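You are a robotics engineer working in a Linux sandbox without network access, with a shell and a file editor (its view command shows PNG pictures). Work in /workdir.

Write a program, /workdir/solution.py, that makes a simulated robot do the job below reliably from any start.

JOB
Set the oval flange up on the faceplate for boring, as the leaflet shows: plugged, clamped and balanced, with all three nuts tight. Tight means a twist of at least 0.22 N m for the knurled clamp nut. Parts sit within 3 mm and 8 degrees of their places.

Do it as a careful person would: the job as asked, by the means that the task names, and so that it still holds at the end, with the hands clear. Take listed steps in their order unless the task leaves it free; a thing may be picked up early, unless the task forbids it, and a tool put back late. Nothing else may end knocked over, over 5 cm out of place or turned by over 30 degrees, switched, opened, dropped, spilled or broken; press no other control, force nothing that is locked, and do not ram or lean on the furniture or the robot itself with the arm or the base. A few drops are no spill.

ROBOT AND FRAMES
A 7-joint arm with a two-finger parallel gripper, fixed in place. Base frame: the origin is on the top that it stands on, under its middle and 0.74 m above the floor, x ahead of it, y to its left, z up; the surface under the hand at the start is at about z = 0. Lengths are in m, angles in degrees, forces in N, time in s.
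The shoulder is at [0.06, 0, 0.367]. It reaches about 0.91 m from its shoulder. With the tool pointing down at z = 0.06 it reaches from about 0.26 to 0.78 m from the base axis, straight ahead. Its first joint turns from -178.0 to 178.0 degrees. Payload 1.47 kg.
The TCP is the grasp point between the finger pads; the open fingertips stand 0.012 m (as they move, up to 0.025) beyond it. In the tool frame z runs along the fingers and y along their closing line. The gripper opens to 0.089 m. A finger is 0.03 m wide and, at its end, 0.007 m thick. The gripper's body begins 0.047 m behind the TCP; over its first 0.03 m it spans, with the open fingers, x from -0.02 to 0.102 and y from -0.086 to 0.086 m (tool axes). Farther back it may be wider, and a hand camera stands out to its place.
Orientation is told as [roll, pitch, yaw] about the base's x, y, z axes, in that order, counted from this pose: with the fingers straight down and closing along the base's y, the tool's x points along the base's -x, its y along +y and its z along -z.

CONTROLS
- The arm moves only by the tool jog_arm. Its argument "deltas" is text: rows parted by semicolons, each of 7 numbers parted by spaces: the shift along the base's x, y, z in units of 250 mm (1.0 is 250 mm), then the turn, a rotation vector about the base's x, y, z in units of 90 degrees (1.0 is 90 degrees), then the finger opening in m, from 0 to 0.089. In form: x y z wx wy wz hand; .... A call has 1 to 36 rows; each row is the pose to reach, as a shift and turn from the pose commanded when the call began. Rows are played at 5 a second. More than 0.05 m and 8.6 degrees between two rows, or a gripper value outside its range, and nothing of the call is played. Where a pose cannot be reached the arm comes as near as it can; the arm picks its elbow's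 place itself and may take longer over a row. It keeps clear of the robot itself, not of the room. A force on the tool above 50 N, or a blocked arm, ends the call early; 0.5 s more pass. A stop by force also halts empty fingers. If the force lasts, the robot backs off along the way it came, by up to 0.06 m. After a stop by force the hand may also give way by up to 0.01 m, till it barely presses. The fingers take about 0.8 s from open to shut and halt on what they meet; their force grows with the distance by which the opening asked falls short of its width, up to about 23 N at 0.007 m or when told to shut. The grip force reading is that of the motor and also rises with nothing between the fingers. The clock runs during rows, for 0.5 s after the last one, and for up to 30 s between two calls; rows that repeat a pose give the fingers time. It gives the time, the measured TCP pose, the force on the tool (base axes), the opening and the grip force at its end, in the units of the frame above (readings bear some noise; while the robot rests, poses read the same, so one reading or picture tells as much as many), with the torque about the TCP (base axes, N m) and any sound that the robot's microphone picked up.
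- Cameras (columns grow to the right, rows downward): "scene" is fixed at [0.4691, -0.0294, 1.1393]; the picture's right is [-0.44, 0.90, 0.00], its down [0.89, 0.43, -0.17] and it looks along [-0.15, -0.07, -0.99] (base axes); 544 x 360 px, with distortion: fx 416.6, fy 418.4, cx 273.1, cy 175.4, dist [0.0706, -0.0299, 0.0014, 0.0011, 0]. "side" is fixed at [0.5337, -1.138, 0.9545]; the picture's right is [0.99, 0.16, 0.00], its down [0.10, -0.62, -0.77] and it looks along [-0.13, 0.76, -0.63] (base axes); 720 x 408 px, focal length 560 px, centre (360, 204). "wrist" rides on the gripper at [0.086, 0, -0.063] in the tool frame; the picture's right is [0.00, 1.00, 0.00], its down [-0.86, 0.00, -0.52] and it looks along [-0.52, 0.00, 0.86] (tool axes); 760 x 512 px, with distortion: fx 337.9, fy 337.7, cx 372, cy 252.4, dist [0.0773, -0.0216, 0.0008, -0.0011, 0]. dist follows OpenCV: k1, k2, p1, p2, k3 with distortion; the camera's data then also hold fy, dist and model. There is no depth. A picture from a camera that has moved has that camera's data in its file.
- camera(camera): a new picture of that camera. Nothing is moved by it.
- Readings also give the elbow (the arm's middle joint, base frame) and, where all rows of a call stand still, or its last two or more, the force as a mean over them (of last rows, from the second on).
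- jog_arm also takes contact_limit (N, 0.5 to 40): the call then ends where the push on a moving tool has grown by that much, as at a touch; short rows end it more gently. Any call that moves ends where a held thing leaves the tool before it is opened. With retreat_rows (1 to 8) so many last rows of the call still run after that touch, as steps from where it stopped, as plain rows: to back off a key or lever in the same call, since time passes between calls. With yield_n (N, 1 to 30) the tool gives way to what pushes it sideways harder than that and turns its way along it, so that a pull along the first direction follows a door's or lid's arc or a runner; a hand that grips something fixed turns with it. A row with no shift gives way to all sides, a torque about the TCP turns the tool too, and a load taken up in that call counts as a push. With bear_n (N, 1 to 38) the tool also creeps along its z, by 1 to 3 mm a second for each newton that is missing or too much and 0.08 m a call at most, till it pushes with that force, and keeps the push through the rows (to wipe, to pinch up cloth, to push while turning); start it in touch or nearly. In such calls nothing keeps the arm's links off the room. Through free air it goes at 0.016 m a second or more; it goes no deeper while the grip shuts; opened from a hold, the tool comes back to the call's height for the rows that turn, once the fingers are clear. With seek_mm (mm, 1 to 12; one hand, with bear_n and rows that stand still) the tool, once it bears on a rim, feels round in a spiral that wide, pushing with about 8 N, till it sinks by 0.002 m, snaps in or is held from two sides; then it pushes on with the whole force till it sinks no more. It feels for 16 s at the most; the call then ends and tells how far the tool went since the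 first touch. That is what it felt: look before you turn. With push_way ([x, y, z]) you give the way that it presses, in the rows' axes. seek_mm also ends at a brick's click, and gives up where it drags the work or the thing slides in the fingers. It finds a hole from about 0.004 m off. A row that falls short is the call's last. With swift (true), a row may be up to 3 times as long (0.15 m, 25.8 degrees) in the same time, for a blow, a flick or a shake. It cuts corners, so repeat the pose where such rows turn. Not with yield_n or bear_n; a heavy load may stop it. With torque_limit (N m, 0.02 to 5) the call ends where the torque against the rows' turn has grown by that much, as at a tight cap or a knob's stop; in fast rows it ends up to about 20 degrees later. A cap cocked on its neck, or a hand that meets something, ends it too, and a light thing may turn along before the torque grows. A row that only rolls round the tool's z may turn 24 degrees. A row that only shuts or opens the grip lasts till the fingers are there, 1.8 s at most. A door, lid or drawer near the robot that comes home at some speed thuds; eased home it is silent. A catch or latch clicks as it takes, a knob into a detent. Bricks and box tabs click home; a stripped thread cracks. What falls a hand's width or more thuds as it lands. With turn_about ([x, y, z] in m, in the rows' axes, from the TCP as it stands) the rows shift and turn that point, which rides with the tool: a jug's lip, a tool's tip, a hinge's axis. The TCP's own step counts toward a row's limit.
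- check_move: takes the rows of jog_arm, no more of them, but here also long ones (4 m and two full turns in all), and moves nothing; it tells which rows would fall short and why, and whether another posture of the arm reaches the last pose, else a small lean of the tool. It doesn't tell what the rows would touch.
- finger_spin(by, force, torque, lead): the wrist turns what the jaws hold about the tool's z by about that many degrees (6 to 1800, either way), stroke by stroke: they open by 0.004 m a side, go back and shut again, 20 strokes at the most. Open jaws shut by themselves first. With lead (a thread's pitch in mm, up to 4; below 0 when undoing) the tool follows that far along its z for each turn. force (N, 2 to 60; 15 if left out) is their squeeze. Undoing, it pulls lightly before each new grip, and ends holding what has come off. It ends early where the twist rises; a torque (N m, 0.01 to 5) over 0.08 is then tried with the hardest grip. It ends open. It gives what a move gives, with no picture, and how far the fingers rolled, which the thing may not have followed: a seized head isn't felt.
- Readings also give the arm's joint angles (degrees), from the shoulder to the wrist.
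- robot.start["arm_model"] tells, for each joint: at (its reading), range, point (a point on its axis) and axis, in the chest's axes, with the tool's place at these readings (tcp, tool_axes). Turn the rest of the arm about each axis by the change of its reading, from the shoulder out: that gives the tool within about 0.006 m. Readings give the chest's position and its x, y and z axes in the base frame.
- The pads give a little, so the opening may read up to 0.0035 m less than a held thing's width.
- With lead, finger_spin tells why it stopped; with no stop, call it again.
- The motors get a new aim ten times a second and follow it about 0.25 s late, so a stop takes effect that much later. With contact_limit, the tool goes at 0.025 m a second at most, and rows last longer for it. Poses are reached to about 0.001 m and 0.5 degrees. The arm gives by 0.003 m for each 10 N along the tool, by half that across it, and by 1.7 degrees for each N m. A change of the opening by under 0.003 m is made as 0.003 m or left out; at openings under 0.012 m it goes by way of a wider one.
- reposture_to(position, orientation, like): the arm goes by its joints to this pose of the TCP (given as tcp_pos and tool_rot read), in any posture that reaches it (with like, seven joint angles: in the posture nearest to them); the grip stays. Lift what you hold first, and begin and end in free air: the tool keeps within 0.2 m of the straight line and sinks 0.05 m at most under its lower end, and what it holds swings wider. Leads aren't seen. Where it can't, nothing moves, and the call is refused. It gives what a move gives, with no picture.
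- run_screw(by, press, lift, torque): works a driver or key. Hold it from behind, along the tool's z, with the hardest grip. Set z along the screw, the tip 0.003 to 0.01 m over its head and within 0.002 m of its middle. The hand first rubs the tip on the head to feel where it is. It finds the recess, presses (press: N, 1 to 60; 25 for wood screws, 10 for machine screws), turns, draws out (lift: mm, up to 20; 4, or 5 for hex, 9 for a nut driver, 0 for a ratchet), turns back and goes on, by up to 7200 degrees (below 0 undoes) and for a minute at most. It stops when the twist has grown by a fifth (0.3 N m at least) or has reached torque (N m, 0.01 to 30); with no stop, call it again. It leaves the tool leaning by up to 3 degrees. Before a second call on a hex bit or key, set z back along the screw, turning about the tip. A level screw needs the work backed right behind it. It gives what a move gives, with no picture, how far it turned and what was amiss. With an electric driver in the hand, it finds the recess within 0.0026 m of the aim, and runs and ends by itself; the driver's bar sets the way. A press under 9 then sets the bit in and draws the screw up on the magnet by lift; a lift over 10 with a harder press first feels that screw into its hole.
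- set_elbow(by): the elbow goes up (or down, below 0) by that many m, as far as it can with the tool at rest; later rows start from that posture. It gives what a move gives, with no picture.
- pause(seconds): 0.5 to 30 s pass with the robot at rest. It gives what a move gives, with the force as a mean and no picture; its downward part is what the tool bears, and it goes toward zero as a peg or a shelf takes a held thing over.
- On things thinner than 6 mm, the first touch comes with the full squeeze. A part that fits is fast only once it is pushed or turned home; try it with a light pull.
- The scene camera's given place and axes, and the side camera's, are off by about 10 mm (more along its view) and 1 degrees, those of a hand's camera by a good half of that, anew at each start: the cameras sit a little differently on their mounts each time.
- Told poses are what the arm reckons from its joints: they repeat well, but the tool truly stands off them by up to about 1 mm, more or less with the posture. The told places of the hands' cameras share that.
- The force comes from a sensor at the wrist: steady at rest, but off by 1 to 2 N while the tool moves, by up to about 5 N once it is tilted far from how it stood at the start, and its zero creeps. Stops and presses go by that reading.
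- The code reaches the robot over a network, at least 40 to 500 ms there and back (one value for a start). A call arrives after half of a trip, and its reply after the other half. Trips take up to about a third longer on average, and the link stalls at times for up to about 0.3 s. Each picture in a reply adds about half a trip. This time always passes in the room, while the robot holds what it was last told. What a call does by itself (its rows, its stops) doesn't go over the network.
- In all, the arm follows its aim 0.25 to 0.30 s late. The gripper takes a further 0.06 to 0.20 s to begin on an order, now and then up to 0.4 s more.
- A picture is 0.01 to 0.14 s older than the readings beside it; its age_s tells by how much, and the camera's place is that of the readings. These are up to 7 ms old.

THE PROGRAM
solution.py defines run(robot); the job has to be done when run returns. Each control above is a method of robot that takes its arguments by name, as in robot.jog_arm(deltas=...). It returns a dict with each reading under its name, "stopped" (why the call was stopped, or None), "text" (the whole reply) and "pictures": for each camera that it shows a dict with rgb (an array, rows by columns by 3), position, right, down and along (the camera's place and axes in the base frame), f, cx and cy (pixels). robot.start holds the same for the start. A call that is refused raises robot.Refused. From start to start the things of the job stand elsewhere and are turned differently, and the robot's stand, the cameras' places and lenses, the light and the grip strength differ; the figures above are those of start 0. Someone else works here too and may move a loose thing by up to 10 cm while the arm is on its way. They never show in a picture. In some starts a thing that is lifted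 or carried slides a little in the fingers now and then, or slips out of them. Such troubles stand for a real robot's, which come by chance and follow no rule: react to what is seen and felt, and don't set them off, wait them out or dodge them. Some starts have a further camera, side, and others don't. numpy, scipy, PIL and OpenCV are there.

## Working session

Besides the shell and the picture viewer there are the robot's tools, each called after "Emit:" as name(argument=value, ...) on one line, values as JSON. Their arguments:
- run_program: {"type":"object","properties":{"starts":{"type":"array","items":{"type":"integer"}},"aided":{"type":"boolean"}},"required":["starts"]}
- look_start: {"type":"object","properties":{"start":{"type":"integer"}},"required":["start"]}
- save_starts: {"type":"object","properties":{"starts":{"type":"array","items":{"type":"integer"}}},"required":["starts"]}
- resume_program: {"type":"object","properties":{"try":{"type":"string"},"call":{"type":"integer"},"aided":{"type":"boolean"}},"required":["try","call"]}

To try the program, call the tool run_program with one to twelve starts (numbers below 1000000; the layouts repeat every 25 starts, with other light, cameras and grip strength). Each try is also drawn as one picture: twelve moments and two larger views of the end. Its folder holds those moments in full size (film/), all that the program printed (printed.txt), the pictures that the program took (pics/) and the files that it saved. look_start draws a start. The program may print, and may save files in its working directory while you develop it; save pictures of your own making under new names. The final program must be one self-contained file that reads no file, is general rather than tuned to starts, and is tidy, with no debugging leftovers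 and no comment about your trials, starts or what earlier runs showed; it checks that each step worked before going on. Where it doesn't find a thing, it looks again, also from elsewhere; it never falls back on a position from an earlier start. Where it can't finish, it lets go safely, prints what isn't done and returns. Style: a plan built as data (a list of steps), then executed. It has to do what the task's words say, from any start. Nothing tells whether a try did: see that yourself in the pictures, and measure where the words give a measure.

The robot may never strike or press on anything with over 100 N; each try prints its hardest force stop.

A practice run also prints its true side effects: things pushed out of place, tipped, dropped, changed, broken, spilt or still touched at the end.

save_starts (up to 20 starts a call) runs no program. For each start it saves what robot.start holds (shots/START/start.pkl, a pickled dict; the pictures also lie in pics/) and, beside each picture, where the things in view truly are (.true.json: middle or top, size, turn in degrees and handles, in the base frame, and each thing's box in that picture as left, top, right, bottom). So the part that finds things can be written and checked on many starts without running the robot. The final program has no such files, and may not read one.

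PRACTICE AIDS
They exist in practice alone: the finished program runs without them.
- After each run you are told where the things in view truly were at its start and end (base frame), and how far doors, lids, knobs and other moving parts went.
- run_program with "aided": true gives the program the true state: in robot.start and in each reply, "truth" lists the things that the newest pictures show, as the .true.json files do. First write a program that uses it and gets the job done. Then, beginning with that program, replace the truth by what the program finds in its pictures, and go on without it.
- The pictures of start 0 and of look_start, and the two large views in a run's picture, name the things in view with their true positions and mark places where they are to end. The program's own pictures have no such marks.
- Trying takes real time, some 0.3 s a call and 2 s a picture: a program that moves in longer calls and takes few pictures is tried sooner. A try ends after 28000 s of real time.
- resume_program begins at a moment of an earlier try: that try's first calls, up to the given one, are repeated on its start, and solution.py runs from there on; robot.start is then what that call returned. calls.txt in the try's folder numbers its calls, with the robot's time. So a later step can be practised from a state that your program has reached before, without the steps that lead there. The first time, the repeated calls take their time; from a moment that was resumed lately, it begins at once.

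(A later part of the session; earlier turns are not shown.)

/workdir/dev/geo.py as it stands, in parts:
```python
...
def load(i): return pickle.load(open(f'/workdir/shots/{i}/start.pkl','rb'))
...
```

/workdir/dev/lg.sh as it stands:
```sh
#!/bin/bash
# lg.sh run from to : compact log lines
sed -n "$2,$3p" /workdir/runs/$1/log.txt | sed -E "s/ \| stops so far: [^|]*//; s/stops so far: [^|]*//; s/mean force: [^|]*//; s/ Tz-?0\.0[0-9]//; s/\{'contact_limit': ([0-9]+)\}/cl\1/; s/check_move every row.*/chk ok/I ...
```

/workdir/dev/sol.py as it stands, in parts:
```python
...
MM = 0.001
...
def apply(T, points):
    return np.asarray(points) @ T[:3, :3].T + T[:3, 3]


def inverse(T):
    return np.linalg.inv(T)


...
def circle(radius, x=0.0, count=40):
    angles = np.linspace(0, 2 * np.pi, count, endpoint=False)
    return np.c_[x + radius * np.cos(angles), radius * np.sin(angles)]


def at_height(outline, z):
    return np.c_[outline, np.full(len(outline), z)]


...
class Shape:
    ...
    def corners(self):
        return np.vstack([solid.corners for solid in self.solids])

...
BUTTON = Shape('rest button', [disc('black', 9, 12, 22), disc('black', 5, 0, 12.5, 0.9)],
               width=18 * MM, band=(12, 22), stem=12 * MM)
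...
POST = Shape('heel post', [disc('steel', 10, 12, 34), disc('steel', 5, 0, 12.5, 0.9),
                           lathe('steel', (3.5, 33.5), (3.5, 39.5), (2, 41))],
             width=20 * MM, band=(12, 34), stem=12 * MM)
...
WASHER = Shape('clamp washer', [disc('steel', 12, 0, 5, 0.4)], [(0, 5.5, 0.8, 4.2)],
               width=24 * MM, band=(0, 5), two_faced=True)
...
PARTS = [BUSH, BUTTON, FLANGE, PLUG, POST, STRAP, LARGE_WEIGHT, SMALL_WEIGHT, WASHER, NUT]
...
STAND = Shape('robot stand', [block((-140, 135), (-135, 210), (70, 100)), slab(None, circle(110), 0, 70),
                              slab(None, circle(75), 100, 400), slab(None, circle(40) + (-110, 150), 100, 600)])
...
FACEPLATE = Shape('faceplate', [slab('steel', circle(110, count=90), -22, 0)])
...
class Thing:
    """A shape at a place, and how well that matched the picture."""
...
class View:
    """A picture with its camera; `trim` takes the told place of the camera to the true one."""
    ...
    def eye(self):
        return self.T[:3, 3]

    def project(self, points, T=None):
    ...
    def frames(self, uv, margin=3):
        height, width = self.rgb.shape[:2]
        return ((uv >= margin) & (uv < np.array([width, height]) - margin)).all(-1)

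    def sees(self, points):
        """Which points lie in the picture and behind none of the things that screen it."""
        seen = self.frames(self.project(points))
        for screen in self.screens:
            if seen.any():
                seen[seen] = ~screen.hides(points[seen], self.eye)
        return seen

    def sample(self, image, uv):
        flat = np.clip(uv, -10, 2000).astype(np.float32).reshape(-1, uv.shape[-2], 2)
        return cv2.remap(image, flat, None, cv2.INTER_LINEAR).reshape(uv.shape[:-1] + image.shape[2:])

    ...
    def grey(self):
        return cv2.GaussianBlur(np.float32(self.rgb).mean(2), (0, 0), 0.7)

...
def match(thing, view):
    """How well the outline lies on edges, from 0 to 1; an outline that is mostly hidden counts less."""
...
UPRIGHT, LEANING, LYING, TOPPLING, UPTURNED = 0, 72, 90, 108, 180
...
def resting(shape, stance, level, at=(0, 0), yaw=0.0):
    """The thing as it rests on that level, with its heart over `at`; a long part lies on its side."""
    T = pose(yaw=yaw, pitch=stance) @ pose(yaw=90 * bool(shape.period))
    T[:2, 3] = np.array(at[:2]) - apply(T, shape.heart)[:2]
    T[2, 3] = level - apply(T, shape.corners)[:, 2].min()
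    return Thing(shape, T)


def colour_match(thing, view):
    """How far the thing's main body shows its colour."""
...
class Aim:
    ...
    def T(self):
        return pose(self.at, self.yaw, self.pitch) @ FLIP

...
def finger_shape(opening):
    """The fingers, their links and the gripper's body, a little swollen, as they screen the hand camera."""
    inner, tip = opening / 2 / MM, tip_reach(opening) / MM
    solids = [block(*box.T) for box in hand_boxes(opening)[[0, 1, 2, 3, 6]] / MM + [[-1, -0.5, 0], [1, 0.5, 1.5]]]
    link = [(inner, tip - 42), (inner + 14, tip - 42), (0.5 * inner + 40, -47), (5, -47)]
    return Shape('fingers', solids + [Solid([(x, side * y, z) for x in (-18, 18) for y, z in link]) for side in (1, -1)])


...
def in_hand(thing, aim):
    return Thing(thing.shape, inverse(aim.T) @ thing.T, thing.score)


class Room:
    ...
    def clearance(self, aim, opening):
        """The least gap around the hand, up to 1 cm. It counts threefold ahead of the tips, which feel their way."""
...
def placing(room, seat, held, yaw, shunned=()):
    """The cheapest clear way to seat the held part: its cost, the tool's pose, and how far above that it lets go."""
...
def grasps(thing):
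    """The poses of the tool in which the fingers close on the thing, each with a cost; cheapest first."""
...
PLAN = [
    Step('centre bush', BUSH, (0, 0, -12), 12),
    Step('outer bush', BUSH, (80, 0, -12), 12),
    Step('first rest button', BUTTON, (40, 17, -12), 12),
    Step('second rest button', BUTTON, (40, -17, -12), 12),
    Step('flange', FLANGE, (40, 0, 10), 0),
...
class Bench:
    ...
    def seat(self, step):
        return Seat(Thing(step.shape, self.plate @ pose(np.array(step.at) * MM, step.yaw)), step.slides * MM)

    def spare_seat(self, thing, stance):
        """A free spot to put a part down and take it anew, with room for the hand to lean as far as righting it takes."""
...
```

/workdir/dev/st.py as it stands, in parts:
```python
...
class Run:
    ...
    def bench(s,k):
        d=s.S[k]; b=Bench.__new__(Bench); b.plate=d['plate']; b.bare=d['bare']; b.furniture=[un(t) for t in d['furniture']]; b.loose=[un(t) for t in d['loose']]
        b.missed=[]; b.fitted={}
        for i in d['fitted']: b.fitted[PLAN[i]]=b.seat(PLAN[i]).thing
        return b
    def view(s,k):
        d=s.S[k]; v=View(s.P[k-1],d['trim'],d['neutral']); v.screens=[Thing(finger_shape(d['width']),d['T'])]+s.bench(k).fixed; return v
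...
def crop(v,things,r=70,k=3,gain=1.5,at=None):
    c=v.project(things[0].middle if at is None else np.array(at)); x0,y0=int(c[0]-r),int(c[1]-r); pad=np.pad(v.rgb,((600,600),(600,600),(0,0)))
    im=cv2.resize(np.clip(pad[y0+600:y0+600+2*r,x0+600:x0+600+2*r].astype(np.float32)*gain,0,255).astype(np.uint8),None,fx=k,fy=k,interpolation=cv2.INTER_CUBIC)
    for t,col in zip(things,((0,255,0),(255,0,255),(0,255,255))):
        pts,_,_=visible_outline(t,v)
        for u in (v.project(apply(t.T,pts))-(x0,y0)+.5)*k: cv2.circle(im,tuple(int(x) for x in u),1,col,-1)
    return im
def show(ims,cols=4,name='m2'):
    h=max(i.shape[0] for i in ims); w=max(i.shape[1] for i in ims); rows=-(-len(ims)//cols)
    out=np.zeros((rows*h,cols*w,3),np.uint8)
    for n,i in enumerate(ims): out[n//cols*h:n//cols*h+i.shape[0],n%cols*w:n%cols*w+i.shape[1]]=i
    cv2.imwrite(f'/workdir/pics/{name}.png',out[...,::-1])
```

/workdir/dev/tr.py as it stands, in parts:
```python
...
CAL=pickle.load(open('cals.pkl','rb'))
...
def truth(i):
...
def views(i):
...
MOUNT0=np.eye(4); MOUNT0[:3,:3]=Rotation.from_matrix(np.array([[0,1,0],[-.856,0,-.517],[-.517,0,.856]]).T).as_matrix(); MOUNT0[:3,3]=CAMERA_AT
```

```bash
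cd /workdir/dev; cat src/b_xsearch.py
```

```text
# ---------------------------------------------------------------- finding things

# The ways a part can rest, as the tilt of its axis; a leaning one lies on its head and the tip of its stem.
# An upturned part that is let go TOPPLING falls on its side.
UPRIGHT, LEANING, LYING, TOPPLING, UPTURNED = 0, 72, 90, 108, 180
SURE, LIKELY = 0.62, 0.45


def resting(shape, stance, level, at=(0, 0), yaw=0.0):
    """The thing as it rests on that level, with its heart over `at`; a long part lies on its side."""
    T = pose(yaw=yaw, pitch=stance) @ pose(yaw=90 * bool(shape.period))
    T[:2, 3] = np.array(at[:2]) - apply(T, shape.heart)[:2]
    T[2, 3] = level - apply(T, shape.corners)[:, 2].min()
    return Thing(shape, T)


def colour_match(thing, view):
    """How far the thing's main body shows its colour."""
    body = thing.shape.solids[0]
    corners = apply(thing.T, body.corners)
    rim = corners[cv2.convexHull(view.project(corners).astype(np.float32), returnPoints=False)[:, 0]]
    points = corners.mean(0) + 0.72 * (np.vstack([rim, (rim + np.roll(rim, 1, 0)) / 2]) - corners.mean(0))
    points = points[view.sees(points)]
    return float(view.likeness(body.colour, view.project(points)).mean()) if len(points) else 0.0


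def judge(thing, views):
    """The thing with its score by outline and colour; the worst third of the views is left out."""
    scores = [match(thing, view) * min(1, 0.3 + 2 * colour_match(thing, view))
              for view in views if view.sees(thing.landmarks).mean() > 0.45]
    scores = sorted(scores, reverse=True)[:len(scores) - len(scores) // 3]
    return Thing(thing.shape, thing.T, float(np.mean(scores)) if scores else 0.0)


def settle(thing, views):
    """Fits a thing that rests on something level to the views that show it, and judges it."""
    views = [view for view in views if view.sees(thing.landmarks).mean() > 0.45]
    lean = 0.01 if abs(thing.T[2, 2]) > 0.9999 else 2
    play = (3, 3, 0.5, lean, lean, 6 if thing.shape.period or not thing.standing else 0.01)
    return judge(refine(thing, views, play), views) if views else Thing(thing.shape, thing.T)


def either_way_up(thing, view):
    """A round part that stands, with the end up that the view shows.

    An upturned part shows nearly all the edges of an upright one, but not the reverse.
    """
    guesses = (resting(thing.shape, stance, thing.skin[:, 2].min(), thing.middle) for stance in (UPRIGHT, UPTURNED))
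    upright, upturned = (settle(slide(guess, view, 0.007), [view]) for guess in guesses)
    return upturned if upturned.score > max(upright.score - 0.12, LIKELY) else upright


def inspect(thing, views):
    """The thing as the views show it, which is just about there, or else askew if they agree better on that."""
    near = judge(refine(thing, views, (1.5, 1.5, 1.5, 1, 1, 2 if thing.shape.period else 0.01)), views)
    if len(views) < 2:
        return near
    askew = judge(refine(thing, views, (5, 5, 8, 6, 6, 8 if thing.shape.period else 0.01), reaches=(12, 8, 5, 3, 2, 1.3)), views)
    return askew if askew.score > near.score + 0.08 else near


class Search:
    """Looks for things in some views, within `reach` of a place."""

    def __init__(self, views, near, reach):
        self.views, self.near, self.reach = views, near, reach
        self.cell = float(np.clip(reach / 60, 1.5 * MM, 3 * MM))
        half = 3 * round(reach / self.cell / 3)
        span = np.arange(-half, half) * self.cell
        self.xs, self.ys = near[0] + span, near[1] + span
        self.layers, self.parts = {}, {}

    def reaches(self, thing):
        return apart(thing.middle, self.near) < 1.4 * self.reach + thing.shape.radius

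    def covers(self, thing):
        """Whether the thing is within reach, and some view shows most of it."""
        return self.reaches(thing) and any(view.sees(thing.landmarks).mean() > 0.8 for view in self.views)

    def part(self, support):
        """The search on and around one thing."""
        if support not in self.parts:
            self.parts[support] = Search(self.views, support.middle, support.shape.radius + 0.02)
        return self.parts[support]

    def colours(self, colour, z):
        """A map of that colour at that height, as a mean over the views, and how many views show each cell."""
        z = round(z / 0.005) * 0.005
        if z not in self.layers:
            grid = level_grid(self.xs[1::3], self.ys[1::3], z)
            self.layers[z] = [(np.float32(view.project(grid)), view.sees(grid.reshape(-1, 3)).reshape(len(grid), -1))
                              for view in self.views]
        total, count = np.zeros((2, len(self.ys), len(self.xs)), np.float32)
        for view, (uv, seen) in zip(self.views, self.layers[z]):
            seen = cv2.resize(np.float32(seen), total.shape) > 0.7
            total += view.likeness(colour, cv2.resize(uv, total.shape)) * seen
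            count += seen
        return total / np.maximum(count, 1), count

    def plain_places(self, colour):
        """Places on the bench top that have nothing but that colour around them."""
        plain = cv2.blur(self.colours(colour, 0)[0], (int(0.1 / self.cell),) * 2)[::6, ::6]
        rows, columns = np.nonzero(plain > 0.8 * plain.max())
        return at_height(np.c_[self.xs[6 * columns], self.ys[6 * rows]], 0)

    def guesses(self, shape, stance, level):
        """The places where a patch of the thing's colour and size stands out, each with its likely turns."""
        colour = shape.solids[0].colour
        heights = apply(resting(shape, stance, level).T, shape.solids[0].corners)[:, 2]
        fallen = stance in (LEANING, LYING)
        flat, count = self.colours(colour, heights.mean() if fallen else heights.max() - 2 * MM)
        half = int((shape.bulk + 0.012) / self.cell)
        period = 360 if fallen else shape.period
        yaws = np.arange(0, min(period, 180) or 1, np.clip(0.3 / shape.bulk, 3, 15))
        responses = []
        for yaw in yaws:
            patch = np.zeros((2 * half + 1,) * 2, np.uint8)
            for solid in shape.solids:
                corners = apply(resting(shape, stance, level, yaw=yaw).T, solid.corners)[:, :2] / self.cell + half
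                if solid.colour == colour:
                    cv2.fillConvexPoly(patch, cv2.convexHull((16 * corners).astype(np.int32)), 1, shift=4)
            gap = cv2.distanceTransform(1 - patch, cv2.DIST_L2, 3) * self.cell
            border = (gap > 3 * MM) & (gap < 10 * MM)
            responses.append(cv2.filter2D(flat, -1, patch / patch.sum() - 0.7 * border / border.sum()))
        best = np.max(responses, axis=0)
        peaks = (best == maximum_filter(best, int(max(0.018, shape.radius) / self.cell))) & (best > 0.1) & (count > 0)
        for row, column in sorted(np.argwhere(peaks).tolist(), key=lambda cell: -best[tuple(cell)])[:12]:
            yaw = yaws[np.argmax([response[row, column] for response in responses])]
            turns = np.arange(0, 360, 15) if fallen else np.arange(0, period or 1, 180)
            yield [resting(shape, stance, level, (self.xs[column], self.ys[row]), yaw + turn) for turn in turns]

    def snap(self, guesses):
        """The best of some guesses at one place, drawn onto the edges of the nearest views."""
        marks, middle = guesses[0].landmarks, guesses[0].middle
        shares = {view: view.sees(marks).mean() for view in self.views}
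        views = sorted((view for view in self.views if shares[view] > 0.45),
                       key=lambda view: np.linalg.norm(view.eye - middle) * (2 - shares[view]))
        slid = [slide(guess, view, 0.007) for guess in guesses for view in views[:1 if len(guesses) > 2 else 2]]
        return max((judge(thing, views[:4]) for thing in best_first(slid)[:4]), key=score_of, default=guesses[0])

    def find(self, shape, stance, level):
        """Things of that shape that rest so; some may be wrong, as their scores tell."""
        snapped = map(self.snap, self.guesses(shape, stance, level))
        return [settle(thing, self.views) for thing in snapped if thing.score > 0.2]

    def propped(self, thing):
        """The thing with one side resting on something, if it fits much better so; else None."""
        guesses = [thing]
        for yaw, tilt in product(range(0, 360, 45), (20, 45)):
            pivot = pose(thing.middle + UP * thing.shape.radius * tilt / 80, yaw, tilt)
            guesses.append(Thing(thing.shape, pivot @ inverse(pose(thing.middle, yaw)) @ thing.T))
        guess = self.snap(guesses)
        views = [view for view in self.views if view.sees(guess.landmarks).mean() > 0.45]
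        if len(views) < 2:
            return None
        seen = judge(refine(guess, views, (4, 4, 4, 8, 8, 8), reaches=(8, 5, 3, 2, 1.3)), views)
        return seen if seen.score > max(thing.score + 0.1, SURE) else None


def score_of(thing):
    return thing.score


def best_first(things):
    return sorted(things, key=score_of, reverse=True)


def distinct(things):
    """The things, best first, without those that would lie inside a better one."""
    kept = []
    for thing in best_first(things):
        if not any(map(thing.ousts, kept)):
            kept.append(thing)
    return kept


def find_leaflet(views, plate):
    """The leaflet, which leans behind the faceplate."""
    guesses = [slide(Thing(SHEET, plate @ pose((x, 0.195, -FACE_HEIGHT), yaw)), view, 0.03, plate[:3, :2].T)
               for x in (-0.055, 0, 0.055) for yaw in (-2, 0, 2) for view in views]
    return max((refine(guess, views, (8, 8, 0.5, 0.2, 0.1, 2), plate, (8, 4, 2)) for guess in best_first(guesses)[:4]),
               key=score_of)
```

```bash
cd /workdir/dev; cat > u1.py <<'E'
from st import *
R=Run('016_start16'); d=R.S[min(R.S)]
V=[View(R.P[k],d['trim'],d['neutral']) for k in range(10)]
ims=[]
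for at in ([.239,.012,.011],[.097,-.329,.011],[.402,-.385,.021]):
    n=0
    for v in V:
        if v.frames(v.project(np.array(at)),10) and n<6:
            t=resting(BUTTON if at[2]<.02 else POST,0,0,at); ims.append(crop(v,[],35,3,1.5,at=at)); n+=1; print(at,round(match(t,v),2),round(colour_match(t,v),2),end=' | ')
    ims+= [np.zeros_like(ims[0])]*(6-n); print()
for k,at in ((26,[.402,-.385,.021]),(27,[.402,-.385,.021]),(28,[.402,-.385,.021]),(21,[.08,-.336,.009]),(22,[.08,-.336,.009]),(23,[.08,-.336,.009])):
    ims.append(crop(R.view(k),[],35,3,1.5,at=at))
show(ims,6)
E
python u1.py
```

```text
[0.239, 0.012, 0.011] 0.66 0.45 | [0.239, 0.012, 0.011] 0.68 0.09 | [0.239, 0.012, 0.011] 0.74 0.17 | [0.239, 0.012, 0.011] 0.73 0.16 | 
[0.097, -0.329, 0.011] 0.66 0.39 | [0.097, -0.329, 0.011] 0.74 0.37 | [0.097, -0.329, 0.011] -0.06 0.95 | [0.097, -0.329, 0.011] 0.86 0.79 | [0.097, -0.329, 0.011] 0.68 0.39 | [0.097, -0.329, 0.011] 0.74 0.6 | 
[0.402, -0.385, 0.021] 0.48 0.48 | [0.402, -0.385, 0.021] 0.54 0.5 | [0.402, -0.385, 0.021] 0.76 0.95 | [0.402, -0.385, 0.021] 0.28 0.51 | [0.402, -0.385, 0.021] 0.11 0.32 | [0.402, -0.385, 0.021] 0.61 0.63 | 
```

View /workdir/pics/m2.png

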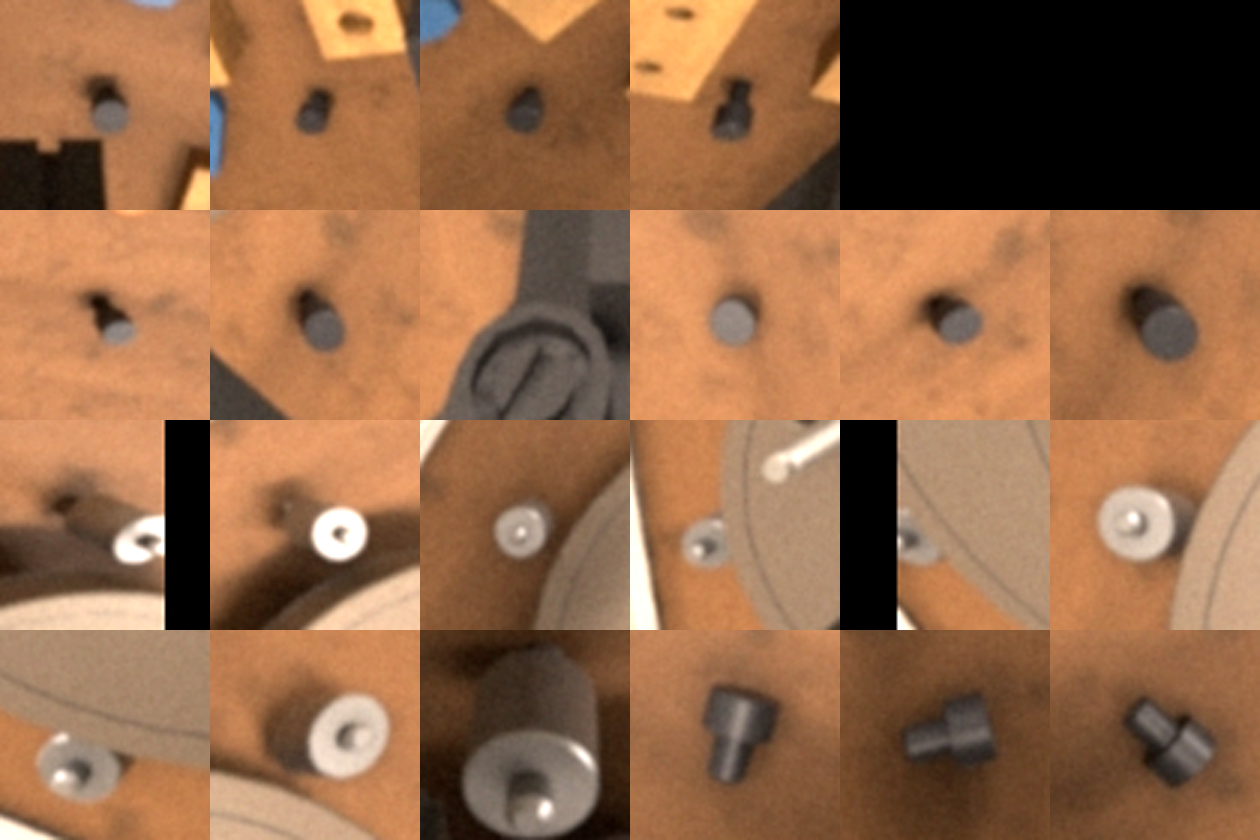

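```bash
cd /workdir/dev; cat tr.py; cat geo.py | head -40; ls ../runs/016_start12; sed -n 215,340p src/b_view.py
```

```text
import pickle,json
from sol import *
import geo
np.set_printoptions(suppress=True,precision=2,linewidth=200)
CAL=pickle.load(open('cals.pkl','rb'))
def shape_of(n):
    for s in PARTS:
        if s.name in n or (s is STRAP and 'strap' in n): return s
    if 'nut' in n: return NUT
def truth(i):
    out=[]
    for cam in ('scene','side','wrist'):
      for k in (i%25,i%25+25,i%25+50):
        try: L=json.load(open(f'/workdir/shots/{k}/pics/000_{cam}.true.json'))['things']
        except FileNotFoundError: continue
        for t in L:
            s=shape_of(t['name'])
            if s and not any(apart(t['centre'],o[1]['centre'])<0.004 for o in out): out.append((s,t))
    return out
def views(i):
    V=[View(p,CAL[i][0]) for p in geo.pics(f'007_start{i}')[1:]]
    for v in V:
        tool=v.told@inverse(MOUNT0); v.screens=[Thing(finger_shape(0),tool)]
    plate=CAL[i][1]; W=[]
    for v in V:
        g=apply(plate,at_height(circle(.07),0)); g=g[v.sees(g+UP*.001)]
        if len(g)>20: W.append(np.median(v.sample(v.chroma,v.project(g)),0))
    for v in V: v.neutral=np.median(W,0)
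    return V
MOUNT0=np.eye(4); MOUNT0[:3,:3]=Rotation.from_matrix(np.array([[0,1,0],[-.856,0,-.517],[-.517,0,.856]]).T).as_matrix(); MOUNT0[:3,3]=CAMERA_AT
import numpy as np, cv2, pickle, json
def K(p): return np.array([[p['f'],0,p['cx']],[0,p.get('fy',p['f']),p['cy']],[0,0,1.]])
def D(p): return np.array(p.get('dist',[0,0,0,0,0]),float)
def Rm(p):
    R=np.array([p['right'],p['down'],p['along']],float).T
    u,_,v=np.linalg.svd(R); return u@v
def rays(p,uv):
    uv=np.array(uv,float).reshape(-1,1,2)
    n=cv2.undistortPoints(uv,K(p),D(p)).reshape(-1,2)
    return np.c_[n,np.ones(len(n))]@Rm(p).T
def back(p,uv,z):
    r=rays(p,uv); o=np.array(p['position'],float)
    return o+r*((z-o[2])/r[:,2])[:,None]
def proj(p,P):
    P=np.array(P,float).reshape(-1,3)
    c=(P-np.array(p['position']))@Rm(p)
    return cv2.projectPoints(c,np.zeros(3),np.zeros(3),K(p),D(p))[0].reshape(-1,2)
def tri(obs):
    A=np.zeros((3,3));b=np.zeros(3)
    for p,uv in obs:
        r=rays(p,uv)[0]; r/=np.linalg.norm(r); M=np.eye(3)-np.outer(r,r)
        A+=M;b+=M@np.array(p['position'])
    return np.linalg.solve(A,b)
def load(i): return pickle.load(open(f'/workdir/shots/{i}/start.pkl','rb'))
import glob
from PIL import Image
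def pics(run,cam='wrist'):
    out=[]
    for f in sorted(glob.glob(f'/workdir/runs/{run}*/pics/*_{cam}.json'),key=lambda s:int(s.split('/')[-1].split('_')[0])):
        p=json.load(open(f)); p['rgb']=np.array(Image.open(f[:-4]+'png').convert('RGB')); p['file']=f[:-4]+'png'; out.append(p)
    return out
def mont(ims,n,name='m2',s=1,gain=1):
    ims=[cv2.resize(np.clip(np.asarray(i,float)*gain,0,255).astype(np.uint8),None,fx=s,fy=s,interpolation=cv2.INTER_AREA if s<1 else cv2.INTER_CUBIC) for i in ims]
    h=max(i.shape[0] for i in ims); w=max(i.shape[1] for i in ims)
    m=np.zeros((h*((len(ims)+n-1)//n),w*n,3),np.uint8)
    for k,i in enumerate(ims):
        if i.ndim==2: i=np.dstack([i]*3)
        m[k//n*h:k//n*h+i.shape[0],k%n*w:k%n*w+i.shape[1]]=i
    Image.fromarray(m).save(f'/workdir/pics/{name}.png')
from scipy.spatial.transform import Rotation as Rot
calls.txt
film
film.png
log.txt
pics
printed.txt
solution.py
states.pkl
    scale = np.r_[np.array(play[:3]) * MM, np.radians(play[3:])]
    pivot = frame.copy()
    pivot[:3, 3] = thing.middle
    local = inverse(pivot) @ thing.T
    state = np.zeros(6)
    for reach in reaches:
        now = Thing(thing.shape, pivot @ nudge(state * scale) @ local)
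        moved = [pivot @ nudge((state + 0.01 * unit) * scale) @ local for unit in np.eye(6)]
        rates, gaps = [np.zeros((0, 6))], [np.zeros(0)]
        for view in views:
            points, normals, _ = visible_outline(now, view)
            if len(points) < 8:
                continue
            uv = view.project(apply(now.T, points))
            offsets = np.arange(-reach - 0.5, reach + 0.6, 0.5)
            line = uv[:, None] + offsets[:, None] * normals[:, None]
            gx, gy = (view.sample(slope, line) for slope in view.slopes)
            steepness = np.linalg.norm(gx * normals[:, :1, None] + gy * normals[:, 1:, None], axis=2)
            gap, found = crest(steepness, offsets, 2 * view.grain, reach)
            rate = [((view.project(apply(T, points)) - uv) * normals).sum(1) / 0.01 for T in moved]
            rates.append(np.array(rate).T[found])
            gaps.append(gap[found])
        rates, gaps, step = np.vstack(rates), np.concatenate(gaps), np.zeros(6)
        for softness in (reach, reach / 2, 0.5):
            weighted = rates.T * 0.3 / (1 + ((gaps - rates @ step) / softness) ** 2)
            step = np.linalg.solve(weighted @ rates + np.eye(6), weighted @ gaps - state)
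        state = state + step
    result = Thing(thing.shape, pivot @ nudge(state * scale) @ local)
    result.score = float(np.mean([match(result, view) for view in views]))
    return result


# ---------------------------------------------------------------- the faceplate

def level_grid(xs, ys, z):
    return np.stack(np.broadcast_arrays(xs[None], ys[:, None], z), -1)


def spot_faceplate(view, near=(0.35, 0.0), reach=0.7):
    """A score and the rough pose of the faceplate, from the pattern of its dark slots and holes."""
    span = np.arange(-reach, reach, 2.5 * MM)
    grid = level_grid(near[0] + span, near[1] + span, FACE_HEIGHT)
    flat = np.log(view.sample(view.grey, view.project(grid)) + 15)
    dark = np.minimum(cv2.morphologyEx(flat, cv2.MORPH_BLACKHAT, np.ones((11, 11), np.uint8)), 0.6)
    dark = cv2.GaussianBlur(dark, (0, 0), 1)
    fine = np.zeros((425, 425), np.float32)
    for angle in (180, 125, -125):
        u, v = towards(angle)[:2], towards(angle + 90)[:2]
        corners = np.array([36 * u + 5 * v, 96 * u + 5 * v, 96 * u - 5 * v, 36 * u - 5 * v])
        cv2.fillConvexPoly(fine, (212 + 2 * corners).round().astype(np.int32), 1)
    for x, y, r in ((0, 0, 9), (80, 0, 9), (40, 17, 5), (40, -17, 5), (40, 74, 5), (40, -74, 5)):
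        cv2.circle(fine, (212 + 2 * x, 212 + 2 * y), 2 * r, 0.7, -1)
    pattern = cv2.GaussianBlur(cv2.resize(fine, (85, 85), interpolation=cv2.INTER_AREA), (0, 0), 1)
    inside = (np.hypot(*(np.indices(pattern.shape) - 42)) < 41).astype(np.float32)
    mean, power = (cv2.filter2D(layer, -1, inside / inside.sum()) for layer in (dark, dark * dark))
    spread = np.sqrt((abs(power - mean * mean) + 4e-4) * inside.sum())
    best = (-1.0, None)
    for yaw in range(0, 360, 4):
        turned = cv2.warpAffine(pattern, cv2.getRotationMatrix2D((42, 42), -yaw, 1), (85, 85))
        turned = (turned - turned[inside > 0].mean()) * inside
        _, score, _, (column, row) = cv2.minMaxLoc(cv2.filter2D(dark, -1, turned / np.linalg.norm(turned)) / spread)
        if score > best[0]:
            best = (score, pose(grid[row, column], yaw))
    return best


def find_marks(view, plate, reach):
    """Where the view shows the faceplate's marks: their points, pixels and normals."""
    points = apply(plate, MARKS)
    across = MARKS_ACROSS @ plate[:3, :3].T
    normals = view.normals(points, across, np.cross(UP, across))
    uv = view.project(points)
    offsets = np.arange(-reach - 2, reach + 2.1, 0.25)
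    line = uv[:, None] + offsets[:, None] * normals[:, None]
    grey = map_coordinates(view.grey, [line[..., 1], line[..., 0]], order=3, mode='nearest') + 10
    rise = (grey[:, 10:-6] - grey[:, 6:-10]) / grey.mean(1, keepdims=True)
    dip = (grey[:, 14:-2] + grey[:, 2:-14]) / (2 * grey[:, 8:-8]) - 1
    gap, found = crest(np.where(MARK_IS_LINE[:, None], dip / 0.025, rise / 0.07), offsets[8:-8], 1, 2 * reach)
    found &= view.sees(points + UP * 0.3 * MM)
    return MARKS[found], (uv + gap[:, None] * normals)[found], normals[found]


def locate_faceplate(view, plate, reaches=(3, 1.5), lean=1e-4):
    """The faceplate's pose as this view shows it, and the number of marks that agree with it."""
    for reach in reaches:
        marks, pixels, normals = find_marks(view, plate, reach)

        def misfit(x):
            seen = view.project(apply(plate @ nudge(x), marks))
            return np.r_[((seen - pixels) * normals).sum(1), x / (0.01, 0.01, 0.01, lean, lean, 0.1)]

        fit = least_squares(misfit, np.zeros(6), x_scale=MM, loss='soft_l1', f_scale=0.3, ftol=1e-3)
        plate = plate @ nudge(fit.x)
    return plate, int((abs(fit.fun[:-6]) < 0.6).sum())


def calibrate(views, near):
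    """The camera's trim and the faceplate's pose that suit all views best; None if too few show it."""
    sightings = []
    for view in views:
        if view.sees(apply(near, MARKS) + UP * MM).mean() > 0.7:
            _, rough = spot_faceplate(view, near[:2, 3], 0.17)
            for depth in (0, 0.018, -0.018):
                seen, count = locate_faceplate(view, pose(depth * view.T[:3, 2]) @ rough, (8, 4, 2), lean=0.03)
                if count > 0.55 * len(MARKS):
                    sightings.append((view, seen))
                    break
    if len(sightings) < 4:
        return None
    found = [(view, *find_marks(view, seen, 1.5)) for view, seen in sightings]
    near = sightings[0][1]

    def unpack(x):
        return nudge(x[:6]), pose(x[6:9], np.degrees(x[9]))

    def misfit(x):
        trim, plate = unpack(x)
        gaps = [((view.project(apply(plate, marks), view.told @ trim) - pixels) * normals).sum(1)
                for view, marks, pixels, normals in found]
        return np.r_[0.05 * np.concatenate(gaps), x[:6] / np.repeat([0.1, 0.2], 3), (x[8] - FACE_HEIGHT) / (0.7 * MM)]

    x = least_squares(misfit, np.r_[np.zeros(6), near[:3, 3], np.radians(heading(near[:, 0]))], x_scale=MM).x
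    fit = least_squares(misfit, x, x_scale=MM, loss='soft_l1', f_scale=0.05)
    return unpack(fit.x) if np.median(abs(fit.fun)) < 0.05 else None
```

Emit:
save_starts(starts=[12,13,14,15,16,17,18])

```text
shots/12: start.pkl, pics/000_scene.true.json, pics/000_wrist.true.json, pics/000_side.true.json
shots/13: start.pkl, pics/000_scene.true.json, pics/000_wrist.true.json, pics/000_side.true.json
shots/14: start.pkl, pics/000_scene.true.json, pics/000_wrist.true.json, pics/000_side.true.json
shots/15: start.pkl, pics/000_scene.true.json, pics/000_wrist.true.json, pics/000_side.true.json
shots/16: start.pkl, pics/000_scene.true.json, pics/000_wrist.true.json, pics/000_side.true.json
shots/17: start.pkl, pics/000_scene.true.json, pics/000_wrist.true.json, pics/000_side.true.json
shots/18: start.pkl, pics/000_scene.true.json, pics/000_wrist.true.json, pics/000_side.true.json
```

```bash
cd /workdir/dev; ls ../runs/*/states.pkl | wc -l; ls -d ../runs/01[456]*; df -h /workdir | tail -1
```

```text
23
../runs/014_start53
../runs/014_start57
../runs/014_start59
../runs/014_start75
../runs/014_start76
../runs/014_start78
../runs/014_start79
../runs/014_start80
../runs/014_start81
../runs/014_start82
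../runs/014_start83
../runs/014_start85
../runs/015_start102
../runs/015_start104
../runs/015_start105
../runs/015_start106
../runs/015_start107
../runs/015_start108
../runs/015_start110
../runs/015_start111
../runs/016_start12
../runs/016_start13
../runs/016_start14
../runs/016_start15
../runs/016_start16
../runs/016_start17
../runs/016_start18
/dev/vda        252G  3.5G   78G   5% /
```

```bash
cd /workdir/dev; cat > sv.py <<'E'
"""survey views of any run with states.pkl, or of 007"""
from tr import *
import glob,os
from PIL import Image
def pic(run,k):
    f=sorted(glob.glob(f'/workdir/runs/{run}/pics/*_wrist.json'),key=lambda s:int(s.split('/')[-1].split('_')[0]))[k]
    p=json.load(open(f)); p['rgb']=np.array(Image.open(f[:-4]+'png').convert('RGB')); return p
def survey(run):
    i=int(run.split('start')[1])
    if run.startswith('007'): return i,views(i),CAL[i][1]
    S=pickle.load(open(f'/workdir/runs/{run}/states.pkl','rb')); d=S[0]
    V=[View(pic(run,k),d['trim'],d['neutral']) for k in range(1,11)]
    for v in V: v.screens=[Thing(finger_shape(0),v.told@inverse(MOUNT0))]
    return i,V,d['plate']
RUNS=[f'007_start{i}' for i in range(25,37)]+sorted(p.split('/')[-2] for p in glob.glob('/workdir/runs/*/states.pkl'))
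E
cat > u2.py <<'E'
from sv import *
rows=[]
for run in RUNS:
    i,V,plate=survey(run); T=truth(i)
    for v in V:
        v.screens+=[Thing(FACEPLATE,plate),Thing(STAND,np.eye(4))]
        ring=apply(plate,at_height(circle(.07),MM)); s=v.sees(ring)
        v.ref=np.median(v.sample(v.grey,v.project(ring))[s]) if s.sum()>10 else np.nan
    ref=np.nanmedian([v.ref for v in V])
    for v in V:
        local=cv2.resize(cv2.medianBlur(cv2.resize(np.uint8(v.grey),None,fx=.25,fy=.25,interpolation=cv2.INTER_AREA),17),v.grey.shape[::-1]).astype(np.float32)
        for s,t in T:
            if s in (BUTTON,POST,WASHER):
                c=np.array(t['centre']); th=resting(s,0,c[2]-s.height/2,c)
                if v.sees(th.landmarks).mean()<.95: continue
                top=apply(th.T,at_height(circle({BUTTON:.004,POST:.007,WASHER:.009}[s],count=12),s.solids[0].corners[:,2].max()))
                uv=v.project(top); ch=np.median(v.sample(v.chroma,uv),0)-v.neutral; g=np.median(v.sample(v.grey,uv)); l=np.median(v.sample(local,uv))
                b=v.project(c*(1,1,0)+at_height(circle(.03,count=12),0)); bc=np.median(v.sample(v.chroma,b),0)-v.neutral
                rows.append((PARTS.index(s),i,*ch,g/ref,g/l,g,*bc,ref))
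rows=np.array(rows); np.save('black.npy',rows)
for s in (BUTTON,POST,WASHER):
    r=rows[rows[:,0]==PARTS.index(s)]; print(s.name,len(r)); print(np.percentile(r[:,2:],[1,5,25,50,75,95,99],axis=0))
E
python u2.py
```

```text
rest button 406
[[ -0.11  -0.15   0.31   0.51  28.57  -0.06  -0.05  78.88]
 [ -0.1   -0.15   0.36   0.59  32.77  -0.02   0.    80.2 ]
 [ -0.1   -0.14   0.46   0.65  44.83   0.18   0.17  91.61]
 [ -0.09  -0.14   0.57   0.74  56.1    0.19   0.2   95.52]
 [ -0.08  -0.12   0.71   0.87  71.46   0.2    0.23 108.36]
 [ -0.03  -0.06   1.1    1.19 103.85   0.22   0.26 118.17]
 [  0.03  -0.01   1.53   1.68 162.71   0.23   0.28 119.89]]
heel post 384
[[ -0.13  -0.15   0.62   1.06  59.72   0.02   0.02  78.88]
 [ -0.1   -0.12   0.7    1.16  66.13   0.07   0.07  80.01]
 [ -0.09  -0.11   0.84   1.26  81.6    0.18   0.17  90.64]
 [ -0.08  -0.09   1.     1.41  98.95   0.19   0.21  95.55]
 [ -0.06  -0.08   1.37   1.73 132.71   0.21   0.24 110.  ]
 [ -0.03  -0.05   2.03   2.76 211.24   0.22   0.26 118.17]
 [  0.14   0.15   2.45   3.12 242.86   0.22   0.27 119.89]]
clamp washer 425
[[ -0.16  -0.17   1.01   1.05  86.8    0.01  -0.    78.88]
 [ -0.13  -0.14   1.05   1.1  102.18   0.07   0.07  80.01]
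 [ -0.09  -0.11   1.27   1.31 122.63   0.14   0.17  90.64]
 [ -0.08  -0.1    1.49   1.55 146.56   0.16   0.2   95.52]
 [ -0.07  -0.08   1.88   1.86 182.47   0.18   0.23 108.36]
 [ -0.05  -0.06   2.37   2.29 239.43   0.19   0.26 116.91]
 [ -0.03  -0.05   2.69   2.58 250.54   0.2    0.28 119.89]]
```

```bash
cd /workdir/dev; ./lg.sh 016_start16 158 203 200 | grep -v chk; cat t19.py; cat t29.py
```

```text
> search [527.1 -287.2 11.0] 2 = None cpu18
> recover first rest button the rest button is not where it was = None cpu42
> choose first rest button = Grasp(3.1 button([80.6 -336.8 8.9] z[-0.92, -0.39, -0.02] y18 s0.79) Aim([71.6 -340.6 30.0] y23 tw111 p-10.0) o30) cpu3
 # 118 jog 20 t321 [273.5 -284.9 167.2] F [-0.9 0.4 -0.4] w29.9 q -42 0 -10 145 -2 42 -13 
 # 119 jog 18 t325 [58.2 -345.9 114.3] F [-0.1 0.8 -0.4] w29.9 q -61 8 -31 150 27 30 42 
 # 120 jog 2 t327 [63.8 -342.3 75.0] F [-0.3 0.6 -0.3] w29.9 q -68 16 -21 149 38 25 33 
 # 121 pic 36
> recognise button([80.6 -336.8 8.9] z[-0.92, -0.39, -0.02] y18 s0.79) = button([80.5 -336.8 8.8] z[-0.93, -0.38, 0.0] y-80 s0.79) 
 # 122 jog 3 cl5 t330 [71.5 -339.8 30.7] F [-0.2 0.9 -0.3] w29.9 q -73 25 -12 146 52 19 22 
 # 123 jog 2 t332 [71.5 -339.8 30.7] F [-0.2 0.6 -0.3] w18.0 q -73 25 -12 146 52 19 22 
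 # 124 jog 7 t334 [57.7 -346.4 117.7] F [-0.4 0.2 -0.4] w18.0 q -64 7 -28 150 25 30 43 
> fetch first rest button = None button([-5.9 -0.0 22.4] z[0.99, -0.0, -0.16] y-1 s0.00) cpu4
> line_up seat = None 
> line_up seatB = None 
 # 126 jog 6 t337 [78.8 -449.9 82.2] F [-0.6 0.5 -0.2] w18.0 q -67 28 -22 127 33 35 36 
 # 127 pic 37
> measure_hold = None button([-5.9 -0.1 23.3] z[0.99, 0.0, -0.16] y-1 s0.71) 
> line_up seatB = Aim([78.2 -450.4 31.0] y29 tw116 p-9.3) 0.0mm 
 # 128 jog 4 cl4 t341 [76.8 -450.8 30.6] F [-0.4 0.3 0.2] w18.0 q -71 36 -18 124 39 30 30 | stopped in row 4: touch
> lower Aim([78.2 -450.4 31.0] y29 tw116 p-9.3) 0.0mm 4 = -0.4mm 
 # 129 jog 2 t342 [76.8 -450.6 30.5] F [-0.2 0.6 -0.2] w23.5 q -71 36 -18 124 39 30 30 
 # 130 jog 3 cl15 t346 [68.9 -454.3 89.6] F [-0.3 0.3 -0.2] w23.5 q -67 28 -24 126 32 37 35 
 # 132 jog 7 t349 [93.6 -445.2 173.9] F [-0.8 0.1 -0.2] w0.0 q -34 15 -48 133 2 38 93 
 # 133 pic 38
 # 135 jog 15 t354 [86.1 -437.9 174.8] F [0.0 0.3 0.0] w0.0 q -51 5 -35 144 8 22 -6 
 # 136 pic 39
 # 138 jog 15 t358 [79.6 -445.7 173.9] F [-0.3 0.6 -0.4] w0.0 q -67 11 -24 132 23 40 -112 
 # 139 pic 40
> update = None but71* but64* fla70 plu86 plu65 pos67 pos58 cla90 cla88 wei97 wei96 was81 was81 was80 nut94 nut91 nut84 lacking [] cpu12
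> search [86.7 -445.8 0.0] = None cpu12
> put_down = None cpu13
> choose first rest button = Grasp(2.8 button([84.1 -445.4 8.9] z[-0.88, -0.48, -0.01] y29 s0.71) Aim([75.5 -450.1 30.0] y28 tw116 p-10.0) o30) cpu2
 # 141 jog 19 t378 [65.5 -454.0 126.4] F [-0.3 0.3 -0.3] w29.9 q -50 26 -41 126 31 43 7 
 # 142 jog 6 t380 [62.3 -456.7 114.1] F [-0.5 0.4 -0.2] w29.9 q -51 30 -42 124 42 46 28 
 # 143 jog 2 t382 [68.0 -453.4 75.4] F [-0.4 0.1 -0.3] w29.9 q -54 35 -38 124 48 42 24 
 # 144 pic 41
> recognise button([84.1 -445.4 8.9] z[-0.88, -0.48, -0.01] y29 s0.71) = None 
! fetch first rest button Trouble the rest button is not where it was
 # 145 jog 3 cl15 t386 [58.6 -457.9 133.8] F [-0.2 0.6 -0.1] w29.9 q -50 28 -44 124 38 48 30 
from t15 import *
def chain(J,step):
    B=J.bench; out=[]
    for k in range(4):
        seat=B.seat(step); g=J.choose(step)
        if g is None: return ' '.join(out+['NONE'])
        t=g.thing; B.loose.remove(t); held=in_hand(t,g.aim); c,a,d=placing(B.room(),seat,held,g.aim.yaw)
        if a is not None: return ' '.join(out+['S%d/%d d%d c%d'%(g.aim.pitch,a.pitch,d*1000,g.cost)])
        for stance in (UPRIGHT,LYING,TOPPLING):
            seat=B.spare_seat(t,stance); c,a,d=placing(B.room(),seat,held,g.aim.yaw)
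            if a: break
        th=carried(held,a); out.append('%s%d/%d d%d'%('U' if stance==UPRIGHT else 'L',g.aim.pitch,a.pitch,d*1000))
        B.loose.append(resting(t.shape,LEANING if stance and t.shape in (BUSH,BUTTON) else min(stance,90),0,th.middle,heading(th.T[:3,1])-90 if stance==UPRIGHT else heading(th.T[:3,2])))
    return ' '.join(out+['LOOP'])
if __name__=='__main__':
  cases=[(0,LEANING),(1,LEANING),(0,UPTURNED),(2,LEANING),(2,UPTURNED),(5,LEANING),(5,LYING),(5,UPTURNED),(7,LYING),(16,LYING),(16,UPTURNED),(4,UPTURNED),(4,LYING)]
  for c in map(int,sys.argv[1:]):
    k,stance=cases[c]; res=[]; t0=time.time()
    for yaw in ((0,90,180) if stance!=UPTURNED else (0,)):
        J=job(3); B=J.bench; step=PLAN[k]
        for s in PLAN[:k]: B.fitted[s]=B.seat(s).thing; B.loose.remove([t for t in B.loose if t.shape is s.shape][0])
        B.loose=[t for t in B.loose if t.shape is not step.shape]
        at=B.spare_seat(step.shape,UPRIGHT,np.array([.4,.2,0])).thing.middle
        B.loose.append(resting(step.shape,stance,0,at,azimuth(at)+yaw)); res.append(chain(J,step))
    print(step.what,stance,res,'t%.0f'%(time.time()-t0),flush=True)
from t21 import *
import st
R=st.Run('015_start104'); b=R.bench(max(R.S)); t=b.loose[0]; t0=time.time()
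def d(p,t): return p and 'from %s to %s yaw %.0f pitch %.0f'%((p[0].at-t.middle).round(3),(p[1].at-t.middle).round(3),p[0].yaw,p[0].pitch)
sh=[]
for _ in range(3): p=plan_push(b.room(t),t,sh); print(t.T[:3,2].round(2),d(p,t),round(time.time()-t0)); sh.append(p[0])
R=st.Run('015_start105'); ks=[k for k in R.S if 5<len(R.S[k]['fitted'])<11 and R.S[k]['held'] is None and R.view(k).sees(np.array([[.388,-.057,.01]]))[0] and apart(R.view(k).eye,(.388,-.057))<.2]; ks=ks[-3:]; b=R.bench(ks[0]); b.loose=[x for x in b.loose if x.shape is not STRAP]
V=[R.view(k) for k in ks]; b.update(Search(V,np.array([.388,-.057,0]),.2)); t=[x for x in b.loose if x.shape is STRAP][0]; print(ks,t.middle,t.T[:3,2].round(2),t.score, d(plan_push(b.room(t),t,[]),t))
st.show([st.crop(v,[t],60,2) for v in V])
rng=np.random.default_rng(0)
for rep in range(150):
    k,stance=[(0,LEANING),(0,UPTURNED),(2,LEANING),(2,UPTURNED),(5,LEANING),(7,LYING),(16,LYING)][rep%7]
    i=int(rng.integers(12)); J=job(i); B=J.bench; step=PLAN[k]
    for s in PLAN[:k]:
        B.fitted[s]=B.seat(s).thing; L=[t for t in B.loose if t.shape is s.shape]
        if L: B.loose.remove(L[0])
    old=[t for t in B.loose if t.shape is step.shape][0]; B.loose.remove(old)
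    while 1:
        t=resting(step.shape,stance,0,old.middle[:2]+rng.normal(0,.04,2),rng.uniform(0,360))
        if B.room().gap(t)>0.001 and not any(t.overlaps(o) for o in B.fixed) and apart(t.middle,B.plate[:3,3])>0.11: break
    for o in [o for o in B.loose if o.shape is step.shape]: B.loose.remove(o); B.furniture.append(o)
    B.loose.append(t); t0=time.time(); g=J.choose(step); t1=time.time()
    if not g: print(rep,step.what,stance,'r%.0f'%(apart(t.middle,B.plate[:3,3])*1000),d(plan_push(B.room(t),t,[]),t),'t%.0f %.0f'%(t1-t0,time.time()-t1),flush=True)
```

```bash
cd /workdir/dev; cat > u3.py <<'E'
from st import *
R=Run('016_start16')
show([cv2.resize(np.clip(R.view(k).rgb*1.4,0,255).astype(np.uint8),None,fx=.62,fy=.62,interpolation=cv2.INTER_AREA) for k in (38,39,40,41,42,43)],3)
b=R.bench(41); t=[t for t in b.loose if t.shape is BUTTON and t.score>.7][0]; step=PLAN[2]
room=b.room(t); seat=b.spare_seat(t,UPRIGHT); print(seat.thing.middle)
n=0
for cost,aim in grasps(t):
    if abs(aim.pitch)<35: continue
    held=in_hand(t,aim); n+=1
    if n<40 and n%2: print('%.1f'%cost,'yaw%.0f tw%.0f p%.0f'%(aim.yaw,aim.twist,aim.pitch),(held.T[:3,3]*1000).round(),'clr %.1f'%(1000*room.clearance(aim,.024)),'seat %.1f'%placing(room,b.seat(step),held,aim.yaw)[0],'spare %.1f'%placing(room,seat,held,aim.yaw)[0])
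E
python u3.py
```

```text
[ 0.08666951 -0.44583664  0.011     ]
3.5 yaw28 tw117 p-38 [-14.  -0.  32.] clr 0.0 seat inf spare 4.0
3.7 yaw28 tw118 p-38 [-17.   0.  32.] clr 0.0 seat inf spare 4.0
4.0 yaw28 tw117 p-38 [-11.   0.  29.] clr 0.0 seat inf spare inf
4.0 yaw28 tw118 p-45 [-12.   0.  33.] clr 0.0 seat inf spare 3.4
4.2 yaw28 tw118 p-45 [-15.   0.  33.] clr 0.0 seat inf spare 3.4
4.2 yaw28 tw118 p-38 [-20.  -0.  32.] clr 0.0 seat inf spare 4.0
4.5 yaw28 tw117 p-45 [-9.  0. 30.] clr 0.0 seat inf spare inf
4.5 yaw28 tw117 p-38 [-8. -0. 29.] clr 0.0 seat inf spare inf
4.7 yaw28 tw117 p-45 [-6.  0. 33.] clr 0.2 seat inf spare inf
5.0 yaw28 tw117 p-45 [-6.  0. 30.] clr 0.0 seat inf spare inf
5.2 yaw28 tw117 p-38 [-5.  0. 32.] clr 7.4 seat inf spare inf
5.2 yaw208 tw297 p38 [14.  0. 32.] clr 0.0 seat inf spare inf
5.4 yaw208 tw297 p38 [11.  0. 32.] clr 0.0 seat inf spare inf
5.4 yaw28 tw118 p-38 [-23.   0.  29.] clr 0.0 seat inf spare 4.0
5.6 yaw28 tw117 p-45 [-3.  0. 33.] clr 4.1 seat inf spare inf
5.7 yaw208 tw298 p38 [17.  0. 29.] clr 0.0 seat inf spare inf
5.9 yaw28 tw117 p-45 [-3.  0. 30.] clr 0.2 seat inf spare inf
5.9 yaw208 tw298 p38 [20.  0. 32.] clr 0.0 seat inf spare inf
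6.1 yaw28 tw118 p-38 [-14.   0.  34.] clr 0.0 seat inf spare 4.0
6.2 yaw208 tw298 p38 [20.  0. 29.] clr 0.0 seat inf spare inf
```

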